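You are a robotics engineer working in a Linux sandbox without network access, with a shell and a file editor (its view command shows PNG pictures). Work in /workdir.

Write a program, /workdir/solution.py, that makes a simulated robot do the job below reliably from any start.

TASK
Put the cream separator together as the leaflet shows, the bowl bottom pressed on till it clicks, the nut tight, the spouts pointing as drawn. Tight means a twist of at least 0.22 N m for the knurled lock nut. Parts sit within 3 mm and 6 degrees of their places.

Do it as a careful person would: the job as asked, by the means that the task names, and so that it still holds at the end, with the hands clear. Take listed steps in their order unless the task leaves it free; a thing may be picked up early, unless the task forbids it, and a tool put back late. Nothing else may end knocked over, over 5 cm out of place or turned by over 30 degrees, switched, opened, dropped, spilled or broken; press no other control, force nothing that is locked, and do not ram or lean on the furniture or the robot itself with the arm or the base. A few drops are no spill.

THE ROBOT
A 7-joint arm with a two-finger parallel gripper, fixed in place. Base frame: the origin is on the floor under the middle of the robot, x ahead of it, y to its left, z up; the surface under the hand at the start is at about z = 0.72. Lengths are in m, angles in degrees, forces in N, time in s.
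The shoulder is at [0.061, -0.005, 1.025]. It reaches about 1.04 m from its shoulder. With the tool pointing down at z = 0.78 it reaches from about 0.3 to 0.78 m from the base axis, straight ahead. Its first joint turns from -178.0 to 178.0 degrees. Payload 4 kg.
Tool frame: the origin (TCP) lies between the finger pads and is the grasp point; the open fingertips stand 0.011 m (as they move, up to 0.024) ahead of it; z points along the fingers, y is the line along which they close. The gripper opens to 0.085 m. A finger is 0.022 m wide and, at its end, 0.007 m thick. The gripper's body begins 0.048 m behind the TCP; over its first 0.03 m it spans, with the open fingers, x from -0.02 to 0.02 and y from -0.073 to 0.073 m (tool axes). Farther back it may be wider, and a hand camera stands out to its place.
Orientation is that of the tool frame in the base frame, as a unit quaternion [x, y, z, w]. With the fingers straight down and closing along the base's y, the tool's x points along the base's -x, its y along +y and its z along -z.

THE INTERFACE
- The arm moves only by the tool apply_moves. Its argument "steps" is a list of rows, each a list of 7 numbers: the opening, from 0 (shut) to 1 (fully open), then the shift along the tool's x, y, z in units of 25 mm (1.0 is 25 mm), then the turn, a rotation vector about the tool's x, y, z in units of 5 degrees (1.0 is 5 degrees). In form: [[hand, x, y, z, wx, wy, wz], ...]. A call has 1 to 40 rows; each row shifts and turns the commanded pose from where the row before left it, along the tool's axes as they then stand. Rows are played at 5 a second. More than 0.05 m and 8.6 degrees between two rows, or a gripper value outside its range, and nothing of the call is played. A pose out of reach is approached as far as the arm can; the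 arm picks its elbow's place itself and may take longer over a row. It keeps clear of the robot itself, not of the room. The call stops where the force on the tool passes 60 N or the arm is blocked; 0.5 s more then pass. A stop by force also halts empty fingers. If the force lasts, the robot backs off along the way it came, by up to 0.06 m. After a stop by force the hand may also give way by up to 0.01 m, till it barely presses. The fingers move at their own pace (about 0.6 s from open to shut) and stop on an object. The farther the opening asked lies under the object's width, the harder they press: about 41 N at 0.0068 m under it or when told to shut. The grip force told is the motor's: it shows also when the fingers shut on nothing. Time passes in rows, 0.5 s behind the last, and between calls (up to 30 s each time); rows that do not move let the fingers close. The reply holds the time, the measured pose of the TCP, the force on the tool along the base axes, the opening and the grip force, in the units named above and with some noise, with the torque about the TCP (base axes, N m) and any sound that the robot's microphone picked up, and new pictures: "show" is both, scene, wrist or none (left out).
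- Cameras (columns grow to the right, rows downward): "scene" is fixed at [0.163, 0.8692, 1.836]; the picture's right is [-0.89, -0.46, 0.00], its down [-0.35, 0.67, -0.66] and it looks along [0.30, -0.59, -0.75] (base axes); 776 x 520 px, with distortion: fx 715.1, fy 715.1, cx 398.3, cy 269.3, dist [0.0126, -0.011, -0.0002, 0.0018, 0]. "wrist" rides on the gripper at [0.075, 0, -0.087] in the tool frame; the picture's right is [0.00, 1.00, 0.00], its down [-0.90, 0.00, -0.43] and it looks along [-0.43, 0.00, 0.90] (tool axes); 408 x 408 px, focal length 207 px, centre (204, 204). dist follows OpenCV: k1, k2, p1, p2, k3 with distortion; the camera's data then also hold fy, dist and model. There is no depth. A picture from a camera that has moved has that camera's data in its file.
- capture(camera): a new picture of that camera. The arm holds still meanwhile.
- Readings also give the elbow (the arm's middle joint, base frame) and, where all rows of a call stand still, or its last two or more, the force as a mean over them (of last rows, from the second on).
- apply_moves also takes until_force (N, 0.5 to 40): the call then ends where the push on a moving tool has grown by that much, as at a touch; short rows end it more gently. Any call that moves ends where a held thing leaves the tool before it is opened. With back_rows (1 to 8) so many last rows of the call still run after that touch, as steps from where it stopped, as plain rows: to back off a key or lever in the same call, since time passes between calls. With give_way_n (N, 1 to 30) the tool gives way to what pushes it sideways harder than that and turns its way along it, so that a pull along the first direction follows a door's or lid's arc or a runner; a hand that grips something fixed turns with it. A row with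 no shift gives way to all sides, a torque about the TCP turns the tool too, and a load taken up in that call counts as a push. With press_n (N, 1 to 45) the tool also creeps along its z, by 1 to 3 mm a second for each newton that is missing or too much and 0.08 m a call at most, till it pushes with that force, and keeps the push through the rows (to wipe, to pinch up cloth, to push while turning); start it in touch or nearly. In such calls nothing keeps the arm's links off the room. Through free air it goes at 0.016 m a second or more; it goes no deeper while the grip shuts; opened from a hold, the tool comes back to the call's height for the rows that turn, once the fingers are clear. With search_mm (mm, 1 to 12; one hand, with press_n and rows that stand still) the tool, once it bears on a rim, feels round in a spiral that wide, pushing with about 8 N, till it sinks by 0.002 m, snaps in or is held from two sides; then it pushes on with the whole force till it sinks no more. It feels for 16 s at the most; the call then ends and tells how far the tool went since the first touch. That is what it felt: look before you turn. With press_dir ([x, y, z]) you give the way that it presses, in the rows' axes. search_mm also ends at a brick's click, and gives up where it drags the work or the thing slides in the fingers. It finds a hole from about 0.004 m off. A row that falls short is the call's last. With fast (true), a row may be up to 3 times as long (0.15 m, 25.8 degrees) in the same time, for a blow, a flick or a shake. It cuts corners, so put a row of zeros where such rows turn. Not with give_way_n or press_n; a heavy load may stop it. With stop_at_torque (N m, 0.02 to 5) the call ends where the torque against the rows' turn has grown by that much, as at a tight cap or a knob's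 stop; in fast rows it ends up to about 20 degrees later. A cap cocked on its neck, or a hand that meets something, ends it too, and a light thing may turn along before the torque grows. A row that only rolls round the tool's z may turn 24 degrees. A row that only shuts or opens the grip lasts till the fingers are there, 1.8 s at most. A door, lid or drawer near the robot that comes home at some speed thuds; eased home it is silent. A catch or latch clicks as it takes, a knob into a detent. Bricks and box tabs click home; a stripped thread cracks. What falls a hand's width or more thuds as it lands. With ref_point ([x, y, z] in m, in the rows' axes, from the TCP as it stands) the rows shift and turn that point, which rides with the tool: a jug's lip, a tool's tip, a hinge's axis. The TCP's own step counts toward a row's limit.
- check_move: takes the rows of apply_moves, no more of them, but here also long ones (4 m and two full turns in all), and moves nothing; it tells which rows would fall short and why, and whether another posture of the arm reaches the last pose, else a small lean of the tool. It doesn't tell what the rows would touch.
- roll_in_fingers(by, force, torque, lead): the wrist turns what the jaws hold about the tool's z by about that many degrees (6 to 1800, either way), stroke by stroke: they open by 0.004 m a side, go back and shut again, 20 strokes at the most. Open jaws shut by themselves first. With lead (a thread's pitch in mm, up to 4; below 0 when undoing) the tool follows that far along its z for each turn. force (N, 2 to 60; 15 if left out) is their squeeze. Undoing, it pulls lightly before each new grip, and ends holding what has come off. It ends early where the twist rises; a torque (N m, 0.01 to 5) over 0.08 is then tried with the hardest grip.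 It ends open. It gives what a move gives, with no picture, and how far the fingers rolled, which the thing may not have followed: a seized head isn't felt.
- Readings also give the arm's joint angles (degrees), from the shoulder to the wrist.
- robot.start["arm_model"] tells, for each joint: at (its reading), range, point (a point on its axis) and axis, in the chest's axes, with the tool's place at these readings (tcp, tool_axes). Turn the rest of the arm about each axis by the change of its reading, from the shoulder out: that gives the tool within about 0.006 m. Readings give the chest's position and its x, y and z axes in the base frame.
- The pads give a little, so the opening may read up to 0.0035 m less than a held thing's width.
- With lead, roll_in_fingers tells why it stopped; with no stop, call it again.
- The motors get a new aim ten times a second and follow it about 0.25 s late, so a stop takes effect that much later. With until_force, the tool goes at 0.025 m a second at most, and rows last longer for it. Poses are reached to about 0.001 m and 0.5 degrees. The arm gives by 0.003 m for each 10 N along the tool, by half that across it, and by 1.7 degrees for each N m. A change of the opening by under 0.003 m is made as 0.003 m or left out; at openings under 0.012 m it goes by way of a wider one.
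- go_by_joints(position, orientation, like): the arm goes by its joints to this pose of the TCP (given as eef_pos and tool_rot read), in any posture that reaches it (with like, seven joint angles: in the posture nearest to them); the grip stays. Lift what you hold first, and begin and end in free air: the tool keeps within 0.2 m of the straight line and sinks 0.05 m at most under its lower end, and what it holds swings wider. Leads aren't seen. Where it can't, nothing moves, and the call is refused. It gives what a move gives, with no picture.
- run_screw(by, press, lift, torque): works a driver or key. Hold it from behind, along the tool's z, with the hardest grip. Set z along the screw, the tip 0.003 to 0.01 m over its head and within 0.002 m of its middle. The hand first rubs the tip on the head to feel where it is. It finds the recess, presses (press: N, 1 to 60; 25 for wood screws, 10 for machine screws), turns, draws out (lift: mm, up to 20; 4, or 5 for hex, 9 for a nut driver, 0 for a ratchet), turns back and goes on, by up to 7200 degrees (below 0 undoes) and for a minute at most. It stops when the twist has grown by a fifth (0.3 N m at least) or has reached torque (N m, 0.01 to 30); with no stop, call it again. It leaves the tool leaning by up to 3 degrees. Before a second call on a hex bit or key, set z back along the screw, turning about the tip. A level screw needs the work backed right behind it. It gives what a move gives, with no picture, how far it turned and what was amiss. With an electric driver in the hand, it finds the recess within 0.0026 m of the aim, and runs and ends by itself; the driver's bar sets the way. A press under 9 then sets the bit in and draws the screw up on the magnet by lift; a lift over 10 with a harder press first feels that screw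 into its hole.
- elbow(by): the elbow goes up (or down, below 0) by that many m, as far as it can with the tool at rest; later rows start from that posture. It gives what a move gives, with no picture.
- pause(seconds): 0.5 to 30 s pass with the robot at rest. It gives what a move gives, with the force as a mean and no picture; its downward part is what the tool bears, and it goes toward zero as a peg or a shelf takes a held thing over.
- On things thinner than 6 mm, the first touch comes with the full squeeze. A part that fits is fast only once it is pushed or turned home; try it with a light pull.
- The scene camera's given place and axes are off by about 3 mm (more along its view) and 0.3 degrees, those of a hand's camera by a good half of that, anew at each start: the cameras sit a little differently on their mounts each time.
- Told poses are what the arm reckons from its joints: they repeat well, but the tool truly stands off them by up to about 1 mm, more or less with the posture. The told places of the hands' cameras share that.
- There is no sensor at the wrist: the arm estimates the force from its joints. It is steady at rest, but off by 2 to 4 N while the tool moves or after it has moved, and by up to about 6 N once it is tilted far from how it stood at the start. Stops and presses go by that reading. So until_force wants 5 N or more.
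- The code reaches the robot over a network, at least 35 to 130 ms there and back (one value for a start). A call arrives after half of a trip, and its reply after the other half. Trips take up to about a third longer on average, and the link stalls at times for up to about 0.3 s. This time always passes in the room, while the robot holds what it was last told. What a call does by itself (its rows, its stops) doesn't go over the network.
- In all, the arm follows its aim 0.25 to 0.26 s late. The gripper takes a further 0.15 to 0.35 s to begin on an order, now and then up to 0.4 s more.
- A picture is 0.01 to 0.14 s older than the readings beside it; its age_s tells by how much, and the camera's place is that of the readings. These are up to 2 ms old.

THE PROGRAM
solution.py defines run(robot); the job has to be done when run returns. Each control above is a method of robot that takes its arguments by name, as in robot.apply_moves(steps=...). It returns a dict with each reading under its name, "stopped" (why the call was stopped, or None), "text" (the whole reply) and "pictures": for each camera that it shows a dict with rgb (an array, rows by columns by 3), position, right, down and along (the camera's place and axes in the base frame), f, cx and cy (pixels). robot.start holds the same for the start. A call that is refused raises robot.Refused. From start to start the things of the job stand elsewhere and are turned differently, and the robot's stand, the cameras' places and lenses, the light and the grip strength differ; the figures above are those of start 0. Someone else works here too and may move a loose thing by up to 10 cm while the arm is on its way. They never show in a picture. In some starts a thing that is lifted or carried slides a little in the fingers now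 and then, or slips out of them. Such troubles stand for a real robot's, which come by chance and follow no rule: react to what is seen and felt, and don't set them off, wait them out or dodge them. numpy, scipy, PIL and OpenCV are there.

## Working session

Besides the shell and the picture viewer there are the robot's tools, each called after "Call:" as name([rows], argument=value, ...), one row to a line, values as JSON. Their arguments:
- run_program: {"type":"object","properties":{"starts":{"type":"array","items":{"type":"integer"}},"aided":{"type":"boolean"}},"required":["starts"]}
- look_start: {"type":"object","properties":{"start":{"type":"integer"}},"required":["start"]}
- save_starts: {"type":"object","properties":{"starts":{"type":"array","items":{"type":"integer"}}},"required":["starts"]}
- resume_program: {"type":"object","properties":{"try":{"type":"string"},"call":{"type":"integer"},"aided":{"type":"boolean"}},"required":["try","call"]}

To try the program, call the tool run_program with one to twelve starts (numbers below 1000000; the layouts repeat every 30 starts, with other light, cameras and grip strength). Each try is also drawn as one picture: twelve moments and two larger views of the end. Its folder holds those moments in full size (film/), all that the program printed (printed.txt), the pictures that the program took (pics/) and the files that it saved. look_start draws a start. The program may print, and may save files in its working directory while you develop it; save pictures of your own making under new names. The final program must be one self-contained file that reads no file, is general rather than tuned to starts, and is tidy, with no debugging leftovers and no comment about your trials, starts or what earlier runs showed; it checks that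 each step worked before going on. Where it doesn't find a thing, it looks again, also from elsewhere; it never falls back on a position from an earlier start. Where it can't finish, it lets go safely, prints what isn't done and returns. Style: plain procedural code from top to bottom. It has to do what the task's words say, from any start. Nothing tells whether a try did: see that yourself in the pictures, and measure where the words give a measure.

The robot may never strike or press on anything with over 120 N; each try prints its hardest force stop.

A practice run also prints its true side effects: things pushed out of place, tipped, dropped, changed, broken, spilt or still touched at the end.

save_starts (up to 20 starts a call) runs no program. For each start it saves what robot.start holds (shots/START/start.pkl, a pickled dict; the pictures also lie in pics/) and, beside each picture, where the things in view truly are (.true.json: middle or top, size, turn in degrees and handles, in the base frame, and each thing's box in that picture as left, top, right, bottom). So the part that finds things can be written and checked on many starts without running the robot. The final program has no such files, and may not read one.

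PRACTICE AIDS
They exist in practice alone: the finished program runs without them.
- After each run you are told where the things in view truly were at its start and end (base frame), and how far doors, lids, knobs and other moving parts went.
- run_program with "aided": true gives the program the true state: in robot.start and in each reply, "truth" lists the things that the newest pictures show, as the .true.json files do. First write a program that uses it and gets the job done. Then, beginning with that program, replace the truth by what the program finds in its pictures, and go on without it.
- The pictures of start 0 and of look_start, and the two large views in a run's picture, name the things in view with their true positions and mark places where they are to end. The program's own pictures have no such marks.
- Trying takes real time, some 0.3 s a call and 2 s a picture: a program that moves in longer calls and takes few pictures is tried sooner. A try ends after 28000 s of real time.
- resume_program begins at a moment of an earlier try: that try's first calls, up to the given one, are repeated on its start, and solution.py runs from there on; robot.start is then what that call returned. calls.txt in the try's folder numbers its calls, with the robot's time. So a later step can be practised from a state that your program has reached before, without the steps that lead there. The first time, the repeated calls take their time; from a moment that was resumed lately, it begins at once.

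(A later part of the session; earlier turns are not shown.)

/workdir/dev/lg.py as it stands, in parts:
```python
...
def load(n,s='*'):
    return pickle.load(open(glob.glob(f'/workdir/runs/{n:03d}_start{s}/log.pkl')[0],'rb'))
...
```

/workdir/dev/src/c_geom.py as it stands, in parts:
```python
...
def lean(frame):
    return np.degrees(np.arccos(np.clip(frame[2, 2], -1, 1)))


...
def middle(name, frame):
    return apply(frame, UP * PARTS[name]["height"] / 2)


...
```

Call:
run_program(starts=[23,24,25,26,27,28,29,0], aided=true)

```text
start 23: the program ran to its end; ended at 1239 s after 618 calls; force stops 0; side effects: none; picture: runs/027_start23/film.png
truly, at the start (base frame, m): separator base middle [0.58, 0.115, 0.77], turned -90.0 degrees; rubber ring middle [0.419, 0.37, 0.737], turned -85.0 degrees; cone disc middle [0.412, 0.451, 0.743], turned -85.0 degrees; cone disc middle [0.507, 0.297, 0.743], turned -85.0 degrees; cone disc middle [0.5, 0.377, 0.743], turned -85.0 degrees; cone disc middle [0.492, 0.458, 0.743], turned -85.0 degrees; cone disc middle [0.589, 0.304, 0.743], turned -85.0 degrees; cone disc middle [0.581, 0.385, 0.743], turned -85.0 degrees; top disc middle [0.454, 0.207, 0.731], turned 51.0 degrees; bowl hood middle [0.567, 0.581, 0.748], turned 54.0 degrees; skim milk spout middle [0.465, -0.093, 0.765], turned -86.0 degrees; cream spout middle [0.434, -0.34, 0.741], turned -76.0 degrees; float chamber middle [0.639, -0.081, 0.744], turned -86.0 degrees; float middle [0.686, 0.476, 0.735], turned -160.0 degrees; milk tank middle [0.657, -0.259, 0.768], turned 70.0 degrees; tap pin middle [0.445, 0.525, 0.776], turned -85.0 degrees
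truly, at the end (base frame, m): separator base middle [0.58, 0.115, 0.77], turned -90.0 degrees; skim milk spout middle [0.58, 0.149, 0.836], turned 180.0 degrees; cream spout middle [0.547, 0.115, 0.882], turned -90.0 degrees; float chamber middle [0.58, 0.115, 0.907], turned -24.0 degrees; milk tank middle [0.581, 0.116, 0.959], turned 112.0 degrees; tap pin middle [0.58, 0.116, 0.974], turned 164.0 degrees
drops: / float chamber / tap pin / bowl bottom / float
bowl bottom: the held thing left the tool (practice)
float chamber: the held thing left the tool (practice)
float: the held thing left the tool (practice)
tap pin: the held thing left the tool (practice)
The separator is put together.

start 24: the program ran to its end; ended at 888 s after 383 calls; force stops 0; side effects: sep skim on the floor; picture: runs/027_start24/film.png
truly, at the start (base frame, m): separator base middle [0.63, 0.115, 0.77], turned -90.0 degrees; rubber ring middle [0.479, 0.385, 0.737], turned -93.0 degrees; cone disc middle [0.483, 0.466, 0.743], turned -93.0 degrees; cone disc middle [0.556, 0.301, 0.743], turned -93.0 degrees; cone disc middle [0.56, 0.382, 0.743], turned -93.0 degrees; cone disc middle [0.563, 0.462, 0.743], turned -93.0 degrees; cone disc middle [0.638, 0.297, 0.743], turned -93.0 degrees; cone disc middle [0.642, 0.378, 0.743], turned -93.0 degrees; top disc middle [0.426, 0.309, 0.736], turned -176.0 degrees; bowl hood middle [0.799, 0.116, 0.743], turned -89.0 degrees; skim milk spout middle [0.534, -0.07, 0.765], turned -87.0 degrees; cream spout middle [0.458, -0.257, 0.741], turned -7.0 degrees; float chamber middle [0.707, -0.062, 0.744], turned -87.0 degrees; float middle [0.744, 0.553, 0.735], turned 42.0 degrees; milk tank middle [0.664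, -0.309, 0.768], turned -77.0 degrees; tap pin middle [0.526, 0.535, 0.776], turned -93.0 degrees
truly, at the end (base frame, m): separator base middle [0.63, 0.115, 0.77], turned -90.0 degrees; rubber ring middle [0.629, 0.116, 0.818], turned -171.0 degrees; bowl hood middle [0.631, 0.115, 0.843], turned -92.0 degrees; skim milk spout middle [0.404, -0.228, 0.038], turned 62.0 degrees; cream spout middle [0.458, -0.257, 0.741], turned -7.0 degrees; float chamber middle [0.707, -0.062, 0.744], turned -87.0 degrees; float middle [0.744, 0.553, 0.735], turned 42.0 degrees; milk tank middle [0.664, -0.309, 0.768], turned -77.0 degrees; tap pin middle [0.526, 0.535, 0.776], turned -93.0 degrees; bowl bottom middle [0.63, 0.115, 0.842], turned -103.0 degrees; knurled lock nut middle [0.63, 0.115, 0.872], turned -87.0 degrees; grey draining board middle [0.608, -0.159, 0.723], turned -87.0 degrees
drops: / cream spout / milk tank / float / skim milk spout
skim milk spout: the held thing left the tool (practice)
Not done: skim milk spout, cream spout, float chamber, float, milk tank, tap pin (it was not found).

start 25: the program ran to its end; ended at 1231 s after 513 calls; force stops 0; side effects: sep skim on the floor; picture: runs/027_start25/film.png
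truly, at the start (base frame, m): separator base middle [0.58, 0.015, 0.77], turned -90.0 degrees; rubber ring middle [0.418, 0.275, 0.737], turned -93.0 degrees; cone disc middle [0.422, 0.356, 0.743], turned -93.0 degrees; cone disc middle [0.494, 0.189, 0.743], turned -93.0 degrees; cone disc middle [0.498, 0.27, 0.743], turned -93.0 degrees; cone disc middle [0.503, 0.351, 0.743], turned -93.0 degrees; cone disc middle [0.575, 0.185, 0.743], turned -93.0 degrees; cone disc middle [0.58, 0.265, 0.743], turned -93.0 degrees; top disc middle [0.621, 0.416, 0.744], turned -167.0 degrees; bowl hood middle [0.656, 0.18, 0.75], turned -93.0 degrees; skim milk spout middle [0.488, -0.192, 0.765], turned -90.0 degrees; cream spout middle [0.435, -0.422, 0.741], turned -73.0 degrees; float chamber middle [0.662, -0.192, 0.744], turned -90.0 degrees; float middle [0.714, 0.397, 0.735], turned -75.0 degrees; milk tank middle [0.642, -0.425, 0.768], turned 98.0 degrees; tap pin middle [0.467, 0.424, 0.776], turned -93.0 degrees
truly, at the end (base frame, m): separator base middle [0.58, 0.015, 0.77], turned -90.0 degrees; rubber ring middle [0.58, 0.015, 0.818], turned 180.0 degrees; bowl hood middle [0.58, 0.015, 0.843], turned -106.0 degrees; skim milk spout middle [-0.445, -0.499, 0.038], turned -103.0 degrees; cream spout middle [0.435, -0.422, 0.741], turned -73.0 degrees; float chamber middle [0.662, -0.192, 0.744], turned -90.0 degrees; float middle [0.715, 0.397, 0.735], turned -75.0 degrees; milk tank middle [0.642, -0.425, 0.768], turned 98.0 degrees; tap pin middle [0.467, 0.425, 0.776], turned -93.0 degrees; bowl bottom middle [0.58, 0.015, 0.842], turned 92.0 degrees; knurled lock nut middle [0.58, 0.015, 0.872], turned 154.0 degrees; grey draining board middle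 [0.558, -0.284, 0.723], turned -90.0 degrees
drops: / cream spout / tap pin / skim milk spout / bowl bottom
bowl bottom: the held thing left the tool (practice)
bowl bottom: the fingers met something
bowl bottom: the fingers met something
bowl bottom: it was set down to be taken anew
skim milk spout: the held thing left the tool (practice)
Not done: skim milk spout, cream spout, float chamber, float, milk tank, tap pin (it was not found).

start 26: the program ran to its end; ended at 1629 s after 715 calls; force stops 0; side effects: none; picture: runs/027_start26/film.png
truly, at the start (base frame, m): separator base middle [0.63, 0.015, 0.77], turned -90.0 degrees; rubber ring middle [0.478, 0.278, 0.737], turned -90.0 degrees; cone disc middle [0.478, 0.359, 0.743], turned -90.0 degrees; cone disc middle [0.559, 0.197, 0.743], turned -90.0 degrees; cone disc middle [0.559, 0.278, 0.743], turned -90.0 degrees; cone disc middle [0.559, 0.359, 0.743], turned -90.0 degrees; cone disc middle [0.641, 0.197, 0.743], turned -90.0 degrees; cone disc middle [0.641, 0.278, 0.743], turned -90.0 degrees; top disc middle [0.626, 0.449, 0.738], turned -36.0 degrees; bowl hood middle [0.868, 0.034, 0.743], turned 9.0 degrees; skim milk spout middle [0.532, -0.203, 0.765], turned -89.0 degrees; cream spout middle [0.483, -0.41, 0.741], turned -160.0 degrees; float chamber middle [0.706, -0.2, 0.744], turned -89.0 degrees; float middle [0.596, 0.536, 0.728], turned -107.0 degrees; milk tank middle [0.716, -0.376, 0.768], turned 115.0 degrees; tap pin middle [0.518, 0.43, 0.776], turned -90.0 degrees
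truly, at the end (base frame, m): separator base middle [0.63, 0.015, 0.77], turned -90.0 degrees; cone disc middle [0.624, 0.119, 0.725], turned -72.0 degrees; skim milk spout middle [0.63, 0.049, 0.836], turned -180.0 degrees; cream spout middle [0.597, 0.015, 0.882], turned -89.0 degrees; float chamber middle [0.61, -0.217, 0.744], turned 40.0 degrees; float middle [0.596, 0.536, 0.728], turned -107.0 degrees; milk tank middle [0.716, -0.376, 0.768], turned 115.0 degrees; tap pin middle [0.518, 0.43, 0.776], turned -90.0 degrees; bowl bottom middle [0.63, 0.015, 0.842], turned -94.0 degrees; knurled lock nut middle [0.63, 0.015, 0.872], turned 38.0 degrees; grey draining board middle [0.603, -0.294, 0.723], turned -89.0 degrees
drops: / cream spout / cone disc / tap pin / float chamber
rubber ring: it did not come along
cone disc: the held thing left the tool (practice)
cream spout: the held thing left the tool (practice)
float chamber: the held thing left the tool (practice)
float chamber: the fingers met something
float chamber: the fingers met something
float chamber: the fingers met something
float chamber: the fingers met something
float chamber: the fingers met something
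float chamber: the fingers met something
float chamber: the fingers met something
float chamber: the fingers met something
float chamber: the fingers met something
float chamber: the fingers met something
float chamber: the fingers met something
float chamber: the fingers met something
float chamber: the fingers met something
float chamber: the fingers met something
float chamber: the fingers met something
Not done: float chamber, float, milk tank, tap pin (the fingers met something).

start 27: the program ran to its end; ended at 5231 s after 1984 calls; force stops 0; side effects: sep float on the floor; picture: runs/027_start27/film.png
truly, at the start (base frame, m): separator base middle [0.58, -0.085, 0.77], turned -90.0 degrees; rubber ring middle [0.428, 0.178, 0.737], turned -90.0 degrees; cone disc middle [0.428, 0.259, 0.743], turned -90.0 degrees; cone disc middle [0.509, 0.097, 0.743], turned -90.0 degrees; cone disc middle [0.509, 0.178, 0.743], turned -90.0 degrees; cone disc middle [0.509, 0.259, 0.743], turned -90.0 degrees; cone disc middle [0.591, 0.097, 0.743], turned -90.0 degrees; cone disc middle [0.591, 0.178, 0.743], turned -90.0 degrees; top disc middle [0.63, 0.265, 0.744], turned -100.0 degrees; bowl hood middle [0.672, 0.097, 0.75], turned -90.0 degrees; skim milk spout middle [0.491, -0.271, 0.765], turned -90.0 degrees; cream spout middle [0.465, -0.461, 0.741], turned 166.0 degrees; float chamber middle [0.421, -0.094, 0.737], turned -57.0 degrees; float middle [0.669, 0.409, 0.728], turned -81.0 degrees; milk tank middle [0.692, -0.453, 0.768], turned 83.0 degrees; tap pin middle [0.468, 0.33, 0.776], turned -90.0 degrees
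truly, at the end (base frame, m): separator base middle [0.58, -0.085, 0.77], turned -90.0 degrees; skim milk spout middle [0.58, -0.052, 0.836], turned 179.0 degrees; cream spout middle [0.546, -0.095, 0.882], turned -75.0 degrees; float chamber middle [0.578, -0.088, 0.907], turned -51.0 degrees; milk tank middle [0.692, -0.453, 0.768], turned 83.0 degrees; tap pin middle [0.468, 0.33, 0.776], turned -90.0 degrees; grey draining board middle [0.56, -0.362, 0.723], turned -90.0 degrees; green draining board middle [0.55, 0.205, 0.736], turned -90.0 degrees; cream separator leaflet middle [0.888, 0.206, 0.853], turned -84.0 degrees
drops: / float / bowl bottom / cream spout / bowl hood
bowl bottom: the held thing left the tool (practice)
bowl hood: it is not where it was
bowl hood: the held thing left the tool (practice)
cream spout: the held thing left the tool (practice)
float chamber: refused: there is no clear way
float chamber: it does not stay in line
float: the held thing left the tool (practice)
float: the held thing left the tool; the commanded pose is now the measured one
float: it is not where it was
float: there is no way to grip it
float: it is not where it was
float: it is not where it was
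float: it is not where it was
float: it is not where it was
float: there is no room for the hand
float: it is not where it was
float: there is no way to grip it
float: it is not where it was
float: there is no way to grip it
float: it is not where it was
float: it is not where it was
float: it is not where it was
Not done: float, milk tank, tap pin (it is not where it was).

start 28: the program ran to its end; ended at 4856 s after 1624 calls; force stops 0; side effects: sep bowl on the floor; picture: runs/027_start28/film.png
truly, at the start (base frame, m): separator base middle [0.58, 0.065, 0.77], turned -90.0 degrees; rubber ring middle [0.432, 0.313, 0.737], turned -88.0 degrees; cone disc middle [0.429, 0.394, 0.743], turned -88.0 degrees; cone disc middle [0.516, 0.235, 0.743], turned -88.0 degrees; cone disc middle [0.513, 0.316, 0.743], turned -88.0 degrees; cone disc middle [0.51, 0.397, 0.743], turned -88.0 degrees; cone disc middle [0.598, 0.238, 0.743], turned -88.0 degrees; cone disc middle [0.595, 0.319, 0.743], turned -88.0 degrees; top disc middle [0.62, 0.521, 0.735], turned -144.0 degrees; bowl hood middle [0.431, 0.083, 0.743], turned 11.0 degrees; skim milk spout middle [0.476, -0.136, 0.765], turned -90.0 degrees; cream spout middle [0.408, -0.371, 0.741], turned 178.0 degrees; float chamber middle [0.752, -0.081, 0.741], turned -175.0 degrees; float middle [0.682, 0.437, 0.735], turned -67.0 degrees; milk tank middle [0.64, -0.363, 0.768], turned 72.0 degrees; tap pin middle [0.466, 0.466, 0.776], turned -88.0 degrees
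truly, at the end (base frame, m): separator base middle [0.58, 0.065, 0.77], turned -90.0 degrees; rubber ring middle [0.432, 0.313, 0.737], turned -88.0 degrees; cone disc middle [0.429, 0.394, 0.743], turned -88.0 degrees; cone disc middle [0.516, 0.235, 0.743], turned -88.0 degrees; cone disc middle [0.513, 0.316, 0.743], turned -88.0 degrees; cone disc middle [0.51, 0.397, 0.743], turned -88.0 degrees; cone disc middle [0.598, 0.238, 0.743], turned -88.0 degrees; cone disc middle [0.595, 0.319, 0.743], turned -88.0 degrees; top disc middle [0.62, 0.521, 0.735], turned -144.0 degrees; bowl hood middle [0.431, 0.083, 0.743], turned 11.0 degrees; skim milk spout middle [0.476, -0.136, 0.765], turned -90.0 degrees; cream spout middle [0.408, -0.371, 0.741], turned 178.0 degrees; float chamber middle [0.752, -0.081, 0.741], turned -175.0 degrees; float middle [0.682, 0.437, 0.735], turned -67.0 degrees; milk tank middle [0.64, -0.363, 0.768], turned 72.0 degrees; tap pin middle [0.466, 0.466, 0.776], turned -88.0 degrees
drops: / top disc / cream spout / bowl bottom / tap pin
bowl bottom: the held thing left the tool (practice)
bowl bottom: there is no way to grip it
bowl bottom: there is no way to grip it
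bowl bottom: there is no way to grip it
bowl bottom: there is no way to grip it
bowl bottom: there is no way to grip it
bowl bottom: it is not where it was
bowl bottom: there is no way to grip it
bowl bottom: there is no way to grip it
bowl bottom: there is no way to grip it
bowl bottom: there is no way to grip it
bowl bottom: there is no way to grip it
bowl bottom: there is no way to grip it
bowl bottom: there is no way to grip it
bowl bottom: there is no way to grip it
bowl bottom: there is no way to grip it
Not done: bowl bottom, rubber ring, cone disc, cone disc, cone disc, cone disc, cone disc, cone disc, top disc, bowl hood, lock nut, skim milk spout, cream spout, float chamber, float, milk tank, tap pin (there is no way to grip it).

start 29: the program ran to its end; ended at 4367 s after 1453 calls; force stops 0; side effects: none; picture: runs/027_start29/film.png
truly, at the start (base frame, m): separator base middle [0.53, 0.115, 0.77], turned -90.0 degrees; rubber ring middle [0.385, 0.366, 0.737], turned -85.0 degrees; cone disc middle [0.378, 0.446, 0.743], turned -85.0 degrees; cone disc middle [0.472, 0.292, 0.743], turned -85.0 degrees; cone disc middle [0.466, 0.372, 0.743], turned -85.0 degrees; cone disc middle [0.459, 0.453, 0.743], turned -85.0 degrees; cone disc middle [0.554, 0.298, 0.743], turned -85.0 degrees; cone disc middle [0.547, 0.379, 0.743], turned -85.0 degrees; top disc middle [0.354, 0.518, 0.738], turned -13.0 degrees; bowl hood middle [0.635, 0.305, 0.75], turned -85.0 degrees; skim milk spout middle [0.359, 0.1, 0.758], turned -169.0 degrees; cream spout middle [0.363, -0.285, 0.741], turned -5.0 degrees; float chamber middle [0.621, -0.09, 0.744], turned -89.0 degrees; float middle [0.555, 0.527, 0.735], turned -116.0 degrees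; milk tank middle [0.617, -0.359, 0.766], turned 124.0 degrees; tap pin middle [0.412, 0.52, 0.776], turned -85.0 degrees
truly, at the end (base frame, m): separator base middle [0.53, 0.115, 0.77], turned -90.0 degrees; rubber ring middle [0.385, 0.366, 0.737], turned -85.0 degrees; cone disc middle [0.378, 0.446, 0.743], turned -85.0 degrees; cone disc middle [0.472, 0.292, 0.743], turned -85.0 degrees; cone disc middle [0.466, 0.372, 0.743], turned -85.0 degrees; cone disc middle [0.459, 0.453, 0.743], turned -85.0 degrees; cone disc middle [0.554, 0.298, 0.743], turned -85.0 degrees; cone disc middle [0.547, 0.379, 0.743], turned -85.0 degrees; top disc middle [0.354, 0.518, 0.738], turned -13.0 degrees; bowl hood middle [0.635, 0.305, 0.75], turned -85.0 degrees; skim milk spout middle [0.359, 0.1, 0.758], turned -169.0 degrees; cream spout middle [0.363, -0.285, 0.741], turned -5.0 degrees; float chamber middle [0.621, -0.09, 0.744], turned -89.0 degrees; float middle [0.555, 0.527, 0.735], turned -116.0 degrees; milk tank middle [0.617, -0.359, 0.766], turned 124.0 degrees; tap pin middle [0.412, 0.521, 0.776], turned -85.0 degrees
drops: / bowl bottom / float / float chamber / tap pin
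bowl bottom: the held thing left the tool (practice)
bowl bottom: there is no way to grip it
bowl bottom: there is no way to grip it
bowl bottom: there is no way to grip it
bowl bottom: there is no way to grip it
bowl bottom: there is no way to grip it
bowl bottom: there is no way to grip it
bowl bottom: there is no way to grip it
bowl bottom: there is no way to grip it
bowl bottom: there is no way to grip it
bowl bottom: there is no way to grip it
bowl bottom: there is no way to grip it
bowl bottom: there is no way to grip it
bowl bottom: there is no way to grip it
bowl bottom: there is no way to grip it
bowl bottom: there is no way to grip it
Not done: bowl bottom, rubber ring, cone disc, cone disc, cone disc, cone disc, cone disc, cone disc, top disc, bowl hood, lock nut, skim milk spout, cream spout, float chamber, float, milk tank, tap pin (there is no way to grip it).

start 0: the program ran to its end; ended at 1515 s after 675 calls; force stops 0; side effects: none; picture: runs/027_start0/film.png
truly, at the start (base frame, m): separator base middle [0.58, -0.085, 0.77], turned -90.0 degrees; rubber ring middle [0.429, 0.169, 0.737], turned -89.0 degrees; cone disc middle [0.427, 0.25, 0.743], turned -89.0 degrees; cone disc middle [0.511, 0.09, 0.743], turned -89.0 degrees; cone disc middle [0.51, 0.171, 0.743], turned -89.0 degrees; cone disc middle [0.508, 0.252, 0.743], turned -89.0 degrees; cone disc middle [0.593, 0.091, 0.743], turned -89.0 degrees; cone disc middle [0.592, 0.172, 0.743], turned -89.0 degrees; top disc middle [0.574, 0.395, 0.731], turned 178.0 degrees; bowl hood middle [0.674, 0.093, 0.75], turned -89.0 degrees; skim milk spout middle [0.491, -0.276, 0.765], turned -85.0 degrees; cream spout middle [0.5, -0.507, 0.741], turned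 175.0 degrees; float chamber middle [0.664, -0.261, 0.744], turned -85.0 degrees; float middle [0.667, 0.304, 0.735], turned 106.0 degrees; milk tank middle [0.713, -0.496, 0.766], turned -173.0 degrees; tap pin middle [0.466, 0.322, 0.776], turned -89.0 degrees
truly, at the end (base frame, m): separator base middle [0.58, -0.085, 0.77], turned -90.0 degrees; cone disc middle [0.534, 0.03, 0.729], turned -158.0 degrees; skim milk spout middle [0.58, -0.052, 0.836], turned 180.0 degrees; cream spout middle [0.547, -0.085, 0.882], turned -91.0 degrees; float chamber middle [0.683, -0.294, 0.744], turned 160.0 degrees; float middle [0.667, 0.304, 0.735], turned 106.0 degrees; milk tank middle [0.713, -0.496, 0.766], turned -173.0 degrees; tap pin middle [0.466, 0.322, 0.776], turned -89.0 degrees; bowl bottom middle [0.58, -0.085, 0.842], turned -34.0 degrees; knurled lock nut middle [0.58, -0.085, 0.872], turned 87.0 degrees; grey draining board middle [0.569, -0.362, 0.723], turned -85.0 degrees
drops: / cone disc / float chamber / milk tank / float
cone disc: the held thing left the tool (practice)
float chamber: the held thing left the tool (practice)
float chamber: the fingers met something
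float chamber: the fingers met something
float chamber: the fingers met something
float chamber: the fingers met something
float chamber: the fingers met something
float chamber: the fingers met something
float chamber: the fingers met something
float chamber: the fingers met something
float chamber: the fingers met something
float chamber: the fingers met something
float chamber: the fingers met something
float chamber: the fingers met something
float chamber: the fingers met something
float chamber: the fingers met something
float chamber: the fingers met something
Not done: float chamber, float, milk tank, tap pin (the fingers met something).
```

```bash
cd /workdir/dev; cat > dr.py <<'E'
"""dr.py RUN: where each practice drop happened and how the part ended"""
from rd import *
for d in sorted(glob.glob(f'/workdir/runs/{int(sys.argv[1]):03d}_start*')):
    L=pickle.load(open(d+'/log.pkl','rb'));n=0
    for i,e in enumerate(L):
        if e[0]=='call': n=e[1]
        if e[0]=='say' and e[1].startswith('dropped'):
            name=e[1][8:].split(' ->')[0];T=None;k=0
            for x in L[i:]:
                if x[0]=='call':
                    k+=1
                    ts=[t for t in x[4].get('truth') or [] if t['name']==name and (name!='cone disc' or t['centre'][2]<0.74 or t['tilt']>3 )]
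                    if ts and k>3: T=ts[0]
                    if k>12: break
            fa=next((x for x in L[i:] if x[0]=='enter' and x[1]=='put'),None)
            f=fa and next(t for t in pickle.loads(fa[4])['things'] if not t['done'])
            print(d[-2:],n,e[1][8:],'| true',T and (T['centre'],T['tilt']),'| est',f and f['frame'] is not None and (f['name'][:5],np.round(middle(f['name'],f['frame']),3).tolist(),round(lean(f['frame']))))
E
python3 dr.py 27
```

```text
t0 93 cone disc -> (561.2,-70.3,912.9)l0.3h153 | true ([0.533, 0.035, 0.73], 156) | est ('cone ', [0.511, 0.09, 0.743], 3)
t0 388 float chamber -> (593.8,-163.3,936.0)l0.1h-169 | true ([0.674, -0.29, 0.744], 180) | est ('float', [0.674, -0.29, 0.737], 1)
23 32 bowl bottom -> (492.5,112.0,856.4)l0.2h179 | true None | est ('bowl ', [0.476, 0.113, 0.756], 0)
23 438 float chamber -> (604.4,-9.1,927.6)l0.2h-177 | true ([0.611, 0.001, 0.747], 3) | est ('float', [0.61, 0.0, 0.747], 3)
23 489 float -> (669.4,291.6,937.8)l0.1h165 | true ([0.665, 0.302, 0.735], 0) | est ('float', [0.665, 0.302, 0.735], 2)
23 575 tap pin -> (551.7,239.8,1021.3)l0.2h162 | true ([0.547, 0.264, 0.776], 0) | est ('tap p', [0.547, 0.263, 0.774], 1)
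24 328 skim milk spout -> (592.1,92.2,909.9)l0.1h115 | true ([0.404, -0.228, 0.038], 0) | est None
25 47 bowl bottom -> (574.6,61.5,850.9)l0.1h144 | true None | est ('bowl ', [0.517, 0.142, 0.743], 105)
25 458 skim milk spout -> (544.3,-36.4,904.4)l0.4h123 | true ([-0.445, -0.499, 0.038], 180) | est None
26 208 cone disc -> (629.4,82.0,947.0)l0.3h173 | true ([0.624, 0.119, 0.725], 0) | est ('cone ', [0.478, 0.358, 0.744], 2)
26 375 cream spout -> (602.3,-103.1,897.8)l0.1h161 | true ([0.571, -0.112, 0.739], 6) | est ('cream', [0.603, -0.121, 0.74], 7)
26 430 float chamber -> (614.0,-43.3,933.7)l0.1h-167 | true ([0.602, -0.213, 0.744], 180) | est ('float', [0.601, -0.212, 0.739], 6)
27 31 bowl bottom -> (468.1,18.2,812.9)l0.4h177 | true None | est ('bowl ', [0.447, 0.024, 0.76], 14)
27 333 bowl hood -> (633.2,44.4,896.7)l0.3h-12 | true ([0.642, 0.067, 0.75], 0) | est ('bowl ', [0.642, 0.067, 0.75], 0)
27 460 cream spout -> (542.1,-323.8,867.1)l0.2h124 | true ([0.562, -0.299, 0.741], 0) | est ('cream', [0.573, -0.33, 0.741], 0)
27 645 float -> (695.8,270.8,909.6)l0.3h173 | true ([0.733, 0.141, 0.747], 96) | est ('float', [0.732, 0.141, 0.748], 96)
28 32 bowl bottom -> (537.1,49.8,854.8)l0.2h-174 | true None | est ('bowl ', [0.82, 0.159, 0.75], 131)
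29 31 bowl bottom -> (424.4,206.3,816.6)l0.0h173 | true None | est ('bowl ', [0.425, 0.124, 0.74], 110)
```

```bash
cd /workdir/dev; wc -l src/*.py; ls
```

```text
   28 src/a_head.py
  147 src/b_shapes.py
   93 src/c_geom.py
  217 src/d_vision.py
  222 src/e_find.py
  234 src/f_arm.py
  171 src/g_plan.py
  226 src/h_look.py
  289 src/i_steps.py
 1627 total
_res.py
a.txt
b.txt
bias.py
build.sh
bundle.py
cands.pkl
dr.py
drop.py
ed.py
ex1.py
ex2.py
ex3.py
ex4.py
f15.sh
found.pkl
geo.py
gm.py
hook.py
hough.py
kin.py
leaf.py
lg.py
m1.png
m2.png
m3.png
mont.py
off.py
offs.py
p1.py
prof.py
pv.py
r.sh
rd.py
res.py
sh.py
slips.py
sm.py
src
src_v1
src_v2
src_v3
t1.py
t10.py
t11.py
t12.py
t13.py
t14.py
t15.py
t16.py
t17.py
t18.py
t19.py
t2.py
t20.py
t21.py
t22.py
t23.py
t24.py
t25.py
t26.py
t27.py
t28.py
t29.py
t3.py
t30.py
t31.py
t4.py
t5.py
t6.py
t7.py
t8.py
t9.py
ts.py
vis.py
x1.py
xlib.py
yaw.py
```

```bash
cd /workdir/dev; cat src/a_head.py src/h_look.py
```

```text
"""Assembles the cream separator as its leaflet shows.

Every part is described by its turned profile. The parts are found by fitting
their edges to pictures, taken in the order of the leaflet, measured in the
hand, set down by feel, and checked in their seats before the next one follows.
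"""
import cv2
import numpy as np
from scipy.ndimage import maximum_filter
from scipy.optimize import linear_sum_assignment
from scipy.spatial.transform import Rotation

MM = 0.001
UP = np.array([0.0, 0.0, 1.0])
DOWN = np.diag([1.0, -1.0, -1.0, 1.0])          # turns an upright frame into a tool that points down
TABLE = 0.72                                    # height of the table
TRAY = 0.007                                    # thickness of the mats
WALL, CURTAINS = 0.6, 0.48                      # how far the wall and its curtains are to the right of the base
WINDOW = (-0.35, 0.27)                          # the stretch between the curtains, towards the base's front
SHOULDER = np.array([0.061, -0.005, 1.025])
WRIST = 0.31                                    # from the TCP back to the wrist
SPAN = 0.085                                    # the gripper's full opening
CELL = 0.003                                    # mesh of the grid on which parts are searched for
FAINT = 0.01                                    # slope of brightness at which an edge begins to count
SEEN, CERTAIN = 0.35, 0.47                      # share of its edges that shows a part where expected, or anywhere

STATE = {}

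def cover_for(thing):
    """The other things near this one, which may hide some of it."""
    return [(other["name"], other["frame"]) for other in STATE["things"]
            if other is not thing and other["frame"] is not None and apart(other["frame"], thing["frame"]) < 0.15]


def look_from(place, tilt=0):
    """A picture with the hand at this place, or as far over it as it needs for room."""
    for extra in np.arange(0, 0.25, 0.03):
        target = in_reach(hand_over(place + UP * extra, tilt))
        if target is not None and hand_clearance([target])[0] > 0.025 and reachable([target]):
            return [look()] if travel(target) is None else []
    return []


def look_around(place, height):
    """Pictures of a place from four sides."""
    views = []
    for out, left, tilt in ((-0.13, 0, 20), (-0.04, -0.1, 10), (0.04, 0, 0), (-0.04, 0.1, 10)):
        views += look_from([*place[:2], height] + rot_z(bearing(pose(place))) @ [out, left, 0], tilt)
    return views


def sweep(shift=0.0):
    """Pictures of the whole table, in two rows from its right to its left."""
    views = []
    for front, right, tilt in ((0.15, -0.13, 0), (0.15, -0.38, 0), (-0.02, -0.36, 15), (-0.04, -0.1, 15),
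                               (-0.04, 0.12, 15), (-0.02, 0.33, 15), (0.15, 0.35, 0), (0.15, 0.11, 0)):
        views += look_from(apply(STATE["table"], np.array([front + shift, right - shift, 0.27])), tilt)
    return views


def note_racks():
    """Notes the pegs and rails that the parts start on; the grid of pegs has a spare one in its far corner."""
    for thing in STATE["things"]:
        frame, rack = thing["frame"], PARTS[thing["name"]].get("rack")
        if rack and frame is not None and abs(frame[2, 3] - TABLE - rack * MM) < 0.006:
            name = "rails" if thing["name"] == "rubber ring" else "peg"
            STATE["racks"].append(dict(name=name, frame=pose([*frame[:2, 3], TABLE])))
    discs = [thing["frame"] for thing in STATE["things"] if thing["name"] == "cone disc" and thing["frame"] is not None]
    if discs:
        corner = np.min([(inverse(STATE["table"]) @ frame)[:2, 3] for frame in discs], 0)
        STATE["racks"].append(dict(name="peg", frame=STATE["table"] @ pose([*corner, 0])))


def scan_table(views):
    return scan(views, STATE["table"] @ pose([-0.36, -0.63, 0]), (0.63, 1.26, 0.12))


def scan_around(views, place, low, high):
    return scan(views, pose([place[0] - 0.16, place[1] - 0.16, low]), (0.32, 0.32, high - low))


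def best_of(found):
    return max([(0.3, None), *found], key=lambda candidate: candidate[0])


def survey():
    """Finds the base, then looks over the table around it and finds the leaflet and the parts."""
    views, base, ahead = [], None, (pose([0.25, -0.45, TABLE]), (0.6, 0.95, 0.1))
    for x, y in ((0.45, 0.1), (0.45, -0.15), (0.35, 0.35), (0.55, 0.0), (0.35, -0.3)):
        views += look_from([x, y, 1.03], 8)
        if views:
            calibrate(views)
            base = best_of(candidates("base", scan(views, *ahead), (TABLE, TABLE), (0,)))[1]
        if base is not None:
            break
    else:
        return "the base was not found"
    STATE["table"] = pose([*base[:2, 3], TABLE], rot_z(heading(base)))
    scene = make_view(STATE["robot"].start["pictures"]["scene"])
    STATE["leaflet"] = find_leaflet(views + [scene], STATE["table"])
    for shift in (0, 0.06):
        views += sweep(shift)
        calibrate(views)
        frames = find_parts(["base"] + ORDER, scan_table(views))
        STATE["leaflet"] = find_leaflet(views + [scene], STATE["table"])
        if all(frame is not None for frame in frames):
            break
    for thing, frame in zip(STATE["things"], frames):
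        thing["frame"] = frame
    base = thing_named("base")["frame"] = base if frames[0] is None else frames[0]
    STATE["table"] = pose([*base[:2, 3], TABLE], rot_z(heading(base)))
    STATE["survey"] = views
    note_racks()
    return None


def compare(name, guess, views, narrow, wide, cover=()):
    """Fits the part where it is expected and also freely: the better pose, its score, and whether it was expected."""
    near, near_score, _ = fit(name, guess, views, *narrow, 0, cover)
    free, free_score, _ = max((fit(name, guess, views, *np.multiply(wide, scale), 0, cover) for scale in (0.4, 1)),
                              key=lambda result: result[1])
    return (near, near_score, True) if near_score > free_score - 0.07 else (free, free_score, False)


def refit_lying(thing, views, shift, tilt):
    """Fits a thing that lies about; takes it to lie level on the table, a mat or its rack if that fits as well."""
    name, cover, spin = thing["name"], cover_for(thing), 2 * ("mark" in PARTS[thing["name"]])
    frame, score, _ = fit(name, thing["frame"], views, shift, 2, tilt, spin, cover)
    askew = min(lean(frame), 180 - lean(frame))
    if askew < 20:
        guess = levelled(name, frame)
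        levels = np.array([TABLE, TABLE + TRAY, TABLE + PARTS[name].get("rack", 0) * MM, seat_of(thing)[2, 3]])
        guess = shifted(guess, UP * min(levels - extent(name, guess)[0], key=abs))
        flat, flat_score, _ = fit(name, guess, views, 1.5, 0.2, 0.2, spin / 2, cover)
        if flat_score > score - (0.1 if askew < 8 else 0.04):
            frame, score = flat, flat_score
    if score > SEEN:
        thing["frame"] = shifted(frame, UP * max(TABLE - extent(name, frame)[0], 0))
    return score > SEEN


def refit_held(view):
    """Measures where the held part sits in the hand, in which it may have slid or swung."""
    thing = STATE["held"]
    name, expected = thing["name"], view["tool"] @ STATE["grip"]
    frame, score, _ = compare(name, expected, [view], (1, 0.8, 0.4), (3, 6, 8))
    if score < 0.5:
        pads = view["tool"] @ pose(UP * 0.015)
        guesses = [expected @ pose(-UP * slide) for slide in np.arange(0.01, PARTS[name]["height"] / 2 + 0.015, 0.01)]
        guesses += [pads @ pose(axes=rot([0, swing, 0])) @ inverse(pads) @ expected for swing in (-0.5, -0.25, 0.25, 0.5)]
        other, other_score, _ = max((fit(name, guess, [view], 3, 5, 6) for guess in guesses), key=lambda f: f[1])
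        if other_score > score + 0.08:
            frame, score = other, other_score
    if score > 0.3:
        thing["frame"], STATE["grip"] = frame, inverse(view["tool"]) @ frame
    return score > 0.3


def refit_support(support, view):
    """Measures the part of the separator that is to take the held one; tells whether it is where it was."""
    cover = [(STATE["held"]["name"], view["tool"] @ STATE["grip"])] + cover_for(support)
    old = pose(support["frame"][:3, 3], rot_z(heading(support["frame"])))
    frame, score, _ = fit(support["name"], old, [view], 2, 0.2, 0.1, support["name"] == "base", cover)
    if score < SEEN or apart(frame, old) > 0.0025:
        return False
    support["frame"] = shifted(frame, (old - frame)[:3, 3] * [0.5, 0.5, 0])
    return True


def find_tower():
    """Looks for the separator from all sides, and moves all its parts along if it has been moved."""
    mark = [thing for thing in tower() if PARTS[thing["name"]]["radius"] > 0.05][-1]
    name, old = mark["name"], mark["frame"]
    views = []
    for height in (0.14, 0.22):
        views += look_around(old[:3, 3], tower_top() + height)
        box = scan_around(views, old[:3, 3], old[2, 3], old[2, 3] + PARTS[name]["height"] + 0.01)
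        frame = best_of(candidates(name, box, (old[2, 3], old[2, 3]), (0,)))[1]
        if frame is not None:
            turn = wrap(heading(frame) - heading(old)) * ("mark" in PARTS[name])
            for thing in tower() if apart(frame, old) > 0.002 else []:
                thing["frame"] = pose([*frame[:2, 3], 0], rot_z(turn)) @ pose([*-old[:2, 3], 0]) @ thing["frame"]
            return True
    return False


def sits_at(thing, seat, views):
    """Whether the views show the part in this seat; notes where they show it."""
    name, thing["frame"] = thing["name"], seat
    frame, score, expected = compare(name, seat, views, (1, 1, 0.5), (3, 5, 6), cover_for(thing))
    close = apart(frame, seat) < 0.0028 and (frame - seat)[2, 3] < 0.003 and lean(frame) * PARTS[name]["radius"] < 0.13
    seated = score > SEEN and (expected or close)
    thing["frame"] = pose([*frame[:2, 3], seat[2, 3]], rot_z(heading(seat))) if seated else frame
    return seated


def lying_among(thing, box, rests, others):
    """Merits and poses of the matches for the part in the box, any way up among these other things."""
    known = [(other["name"], other["frame"]) for other in others if other is not thing and other["frame"] is not None]
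    slant = max(grip["slant"] for grip in GRIPS[thing["name"]])
    leans = [range(0, 49, 12), range(60, 109, 12), range(120, 181, 12)][:3 if slant > 90 else 2]
    return [match for tilts in leans for match in candidates(thing["name"], box, rests, tilts, known)]


def lying_around(thing, place):
    """The matches for the part on the table around this place."""
    box = scan_around(look_around(place, 0.93), place, TABLE, TABLE + 0.14)
    return lying_among(thing, box, (TABLE, TABLE + 0.033), STATE["things"])


def lying_on_tower(thing):
    """The matches for the part in its seat, or askew over it."""
    name, seat = thing["name"], seat_of(thing)
    top = max(tower_top(), seat[2, 3])
    views = look_around(seat[:3, 3], top + PARTS[name]["height"] + 0.04)
    depths = (0, NUT_TRAVEL, NUT_TRAVEL / 2) if name == "lock nut" else (0,)
    if any(sits_at(thing, shifted(seat, -UP * depth * MM), views) for depth in depths):
        thing["seated"] = name != "bowl bottom"
        return [(1.0, thing["frame"])]
    box = scan_around(views, seat[:3, 3], seat[2, 3] - 0.006, top + PARTS[name]["height"] + 0.03)
    return lying_among(thing, box, (seat[2, 3] - 0.003, top), [])


def right_way_up(name, frame, last):
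    """Tells apart the like faces of the nut by how it lay last, and those of the float by its knob."""
    if name == "lock nut" and frame[:3, 2] @ (UP if last is None else last[:3, 2]) < 0:
        return turned_over(name, frame)
    if name == "float" and abs(frame[2, 2]) > 0.8:
        upright = frame if frame[2, 2] > 0 else turned_over(name, frame)
        upright, _, knob = fit(name, upright, look_around(frame[:3, 3], frame[2, 3] + 0.08), 2, 3, 3)
        return upright if knob > 0.13 else turned_over(name, upright)
    return frame


def find_again(thing):
    """Looks for a part on the separator if it was lost there, around where it was last, then all over the table."""
    last, found = thing["frame"], []
    thing.update(frame=None, seated=False)
    set_opening(SPAN)
    if last is not None and apart(last, seat_of(thing)) < 0.1:
        found += lying_on_tower(thing)
    if last is not None and best_of(found)[0] < CERTAIN:
        found += lying_around(thing, last[:3, 3])
    for shift in (0.03, -0.03):
        if best_of(found)[0] < CERTAIN:
            hints = lying_among(thing, scan_table(sweep(shift)), (TABLE, TABLE + 0.033), STATE["things"])
            for _ in range(4):
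                hint = max([(0, None), *hints], key=lambda match: match[0])[1]
                if hint is not None and best_of(found)[0] < CERTAIN:
                    found += lying_around(thing, hint[:3, 3])
                    hints = [match for match in hints if apart(match[1], hint) > 0.08]
    frame = best_of(found)[1]
    thing["frame"] = frame if frame is None or thing["seated"] else right_way_up(thing["name"], frame, last)
    return frame is not None
```

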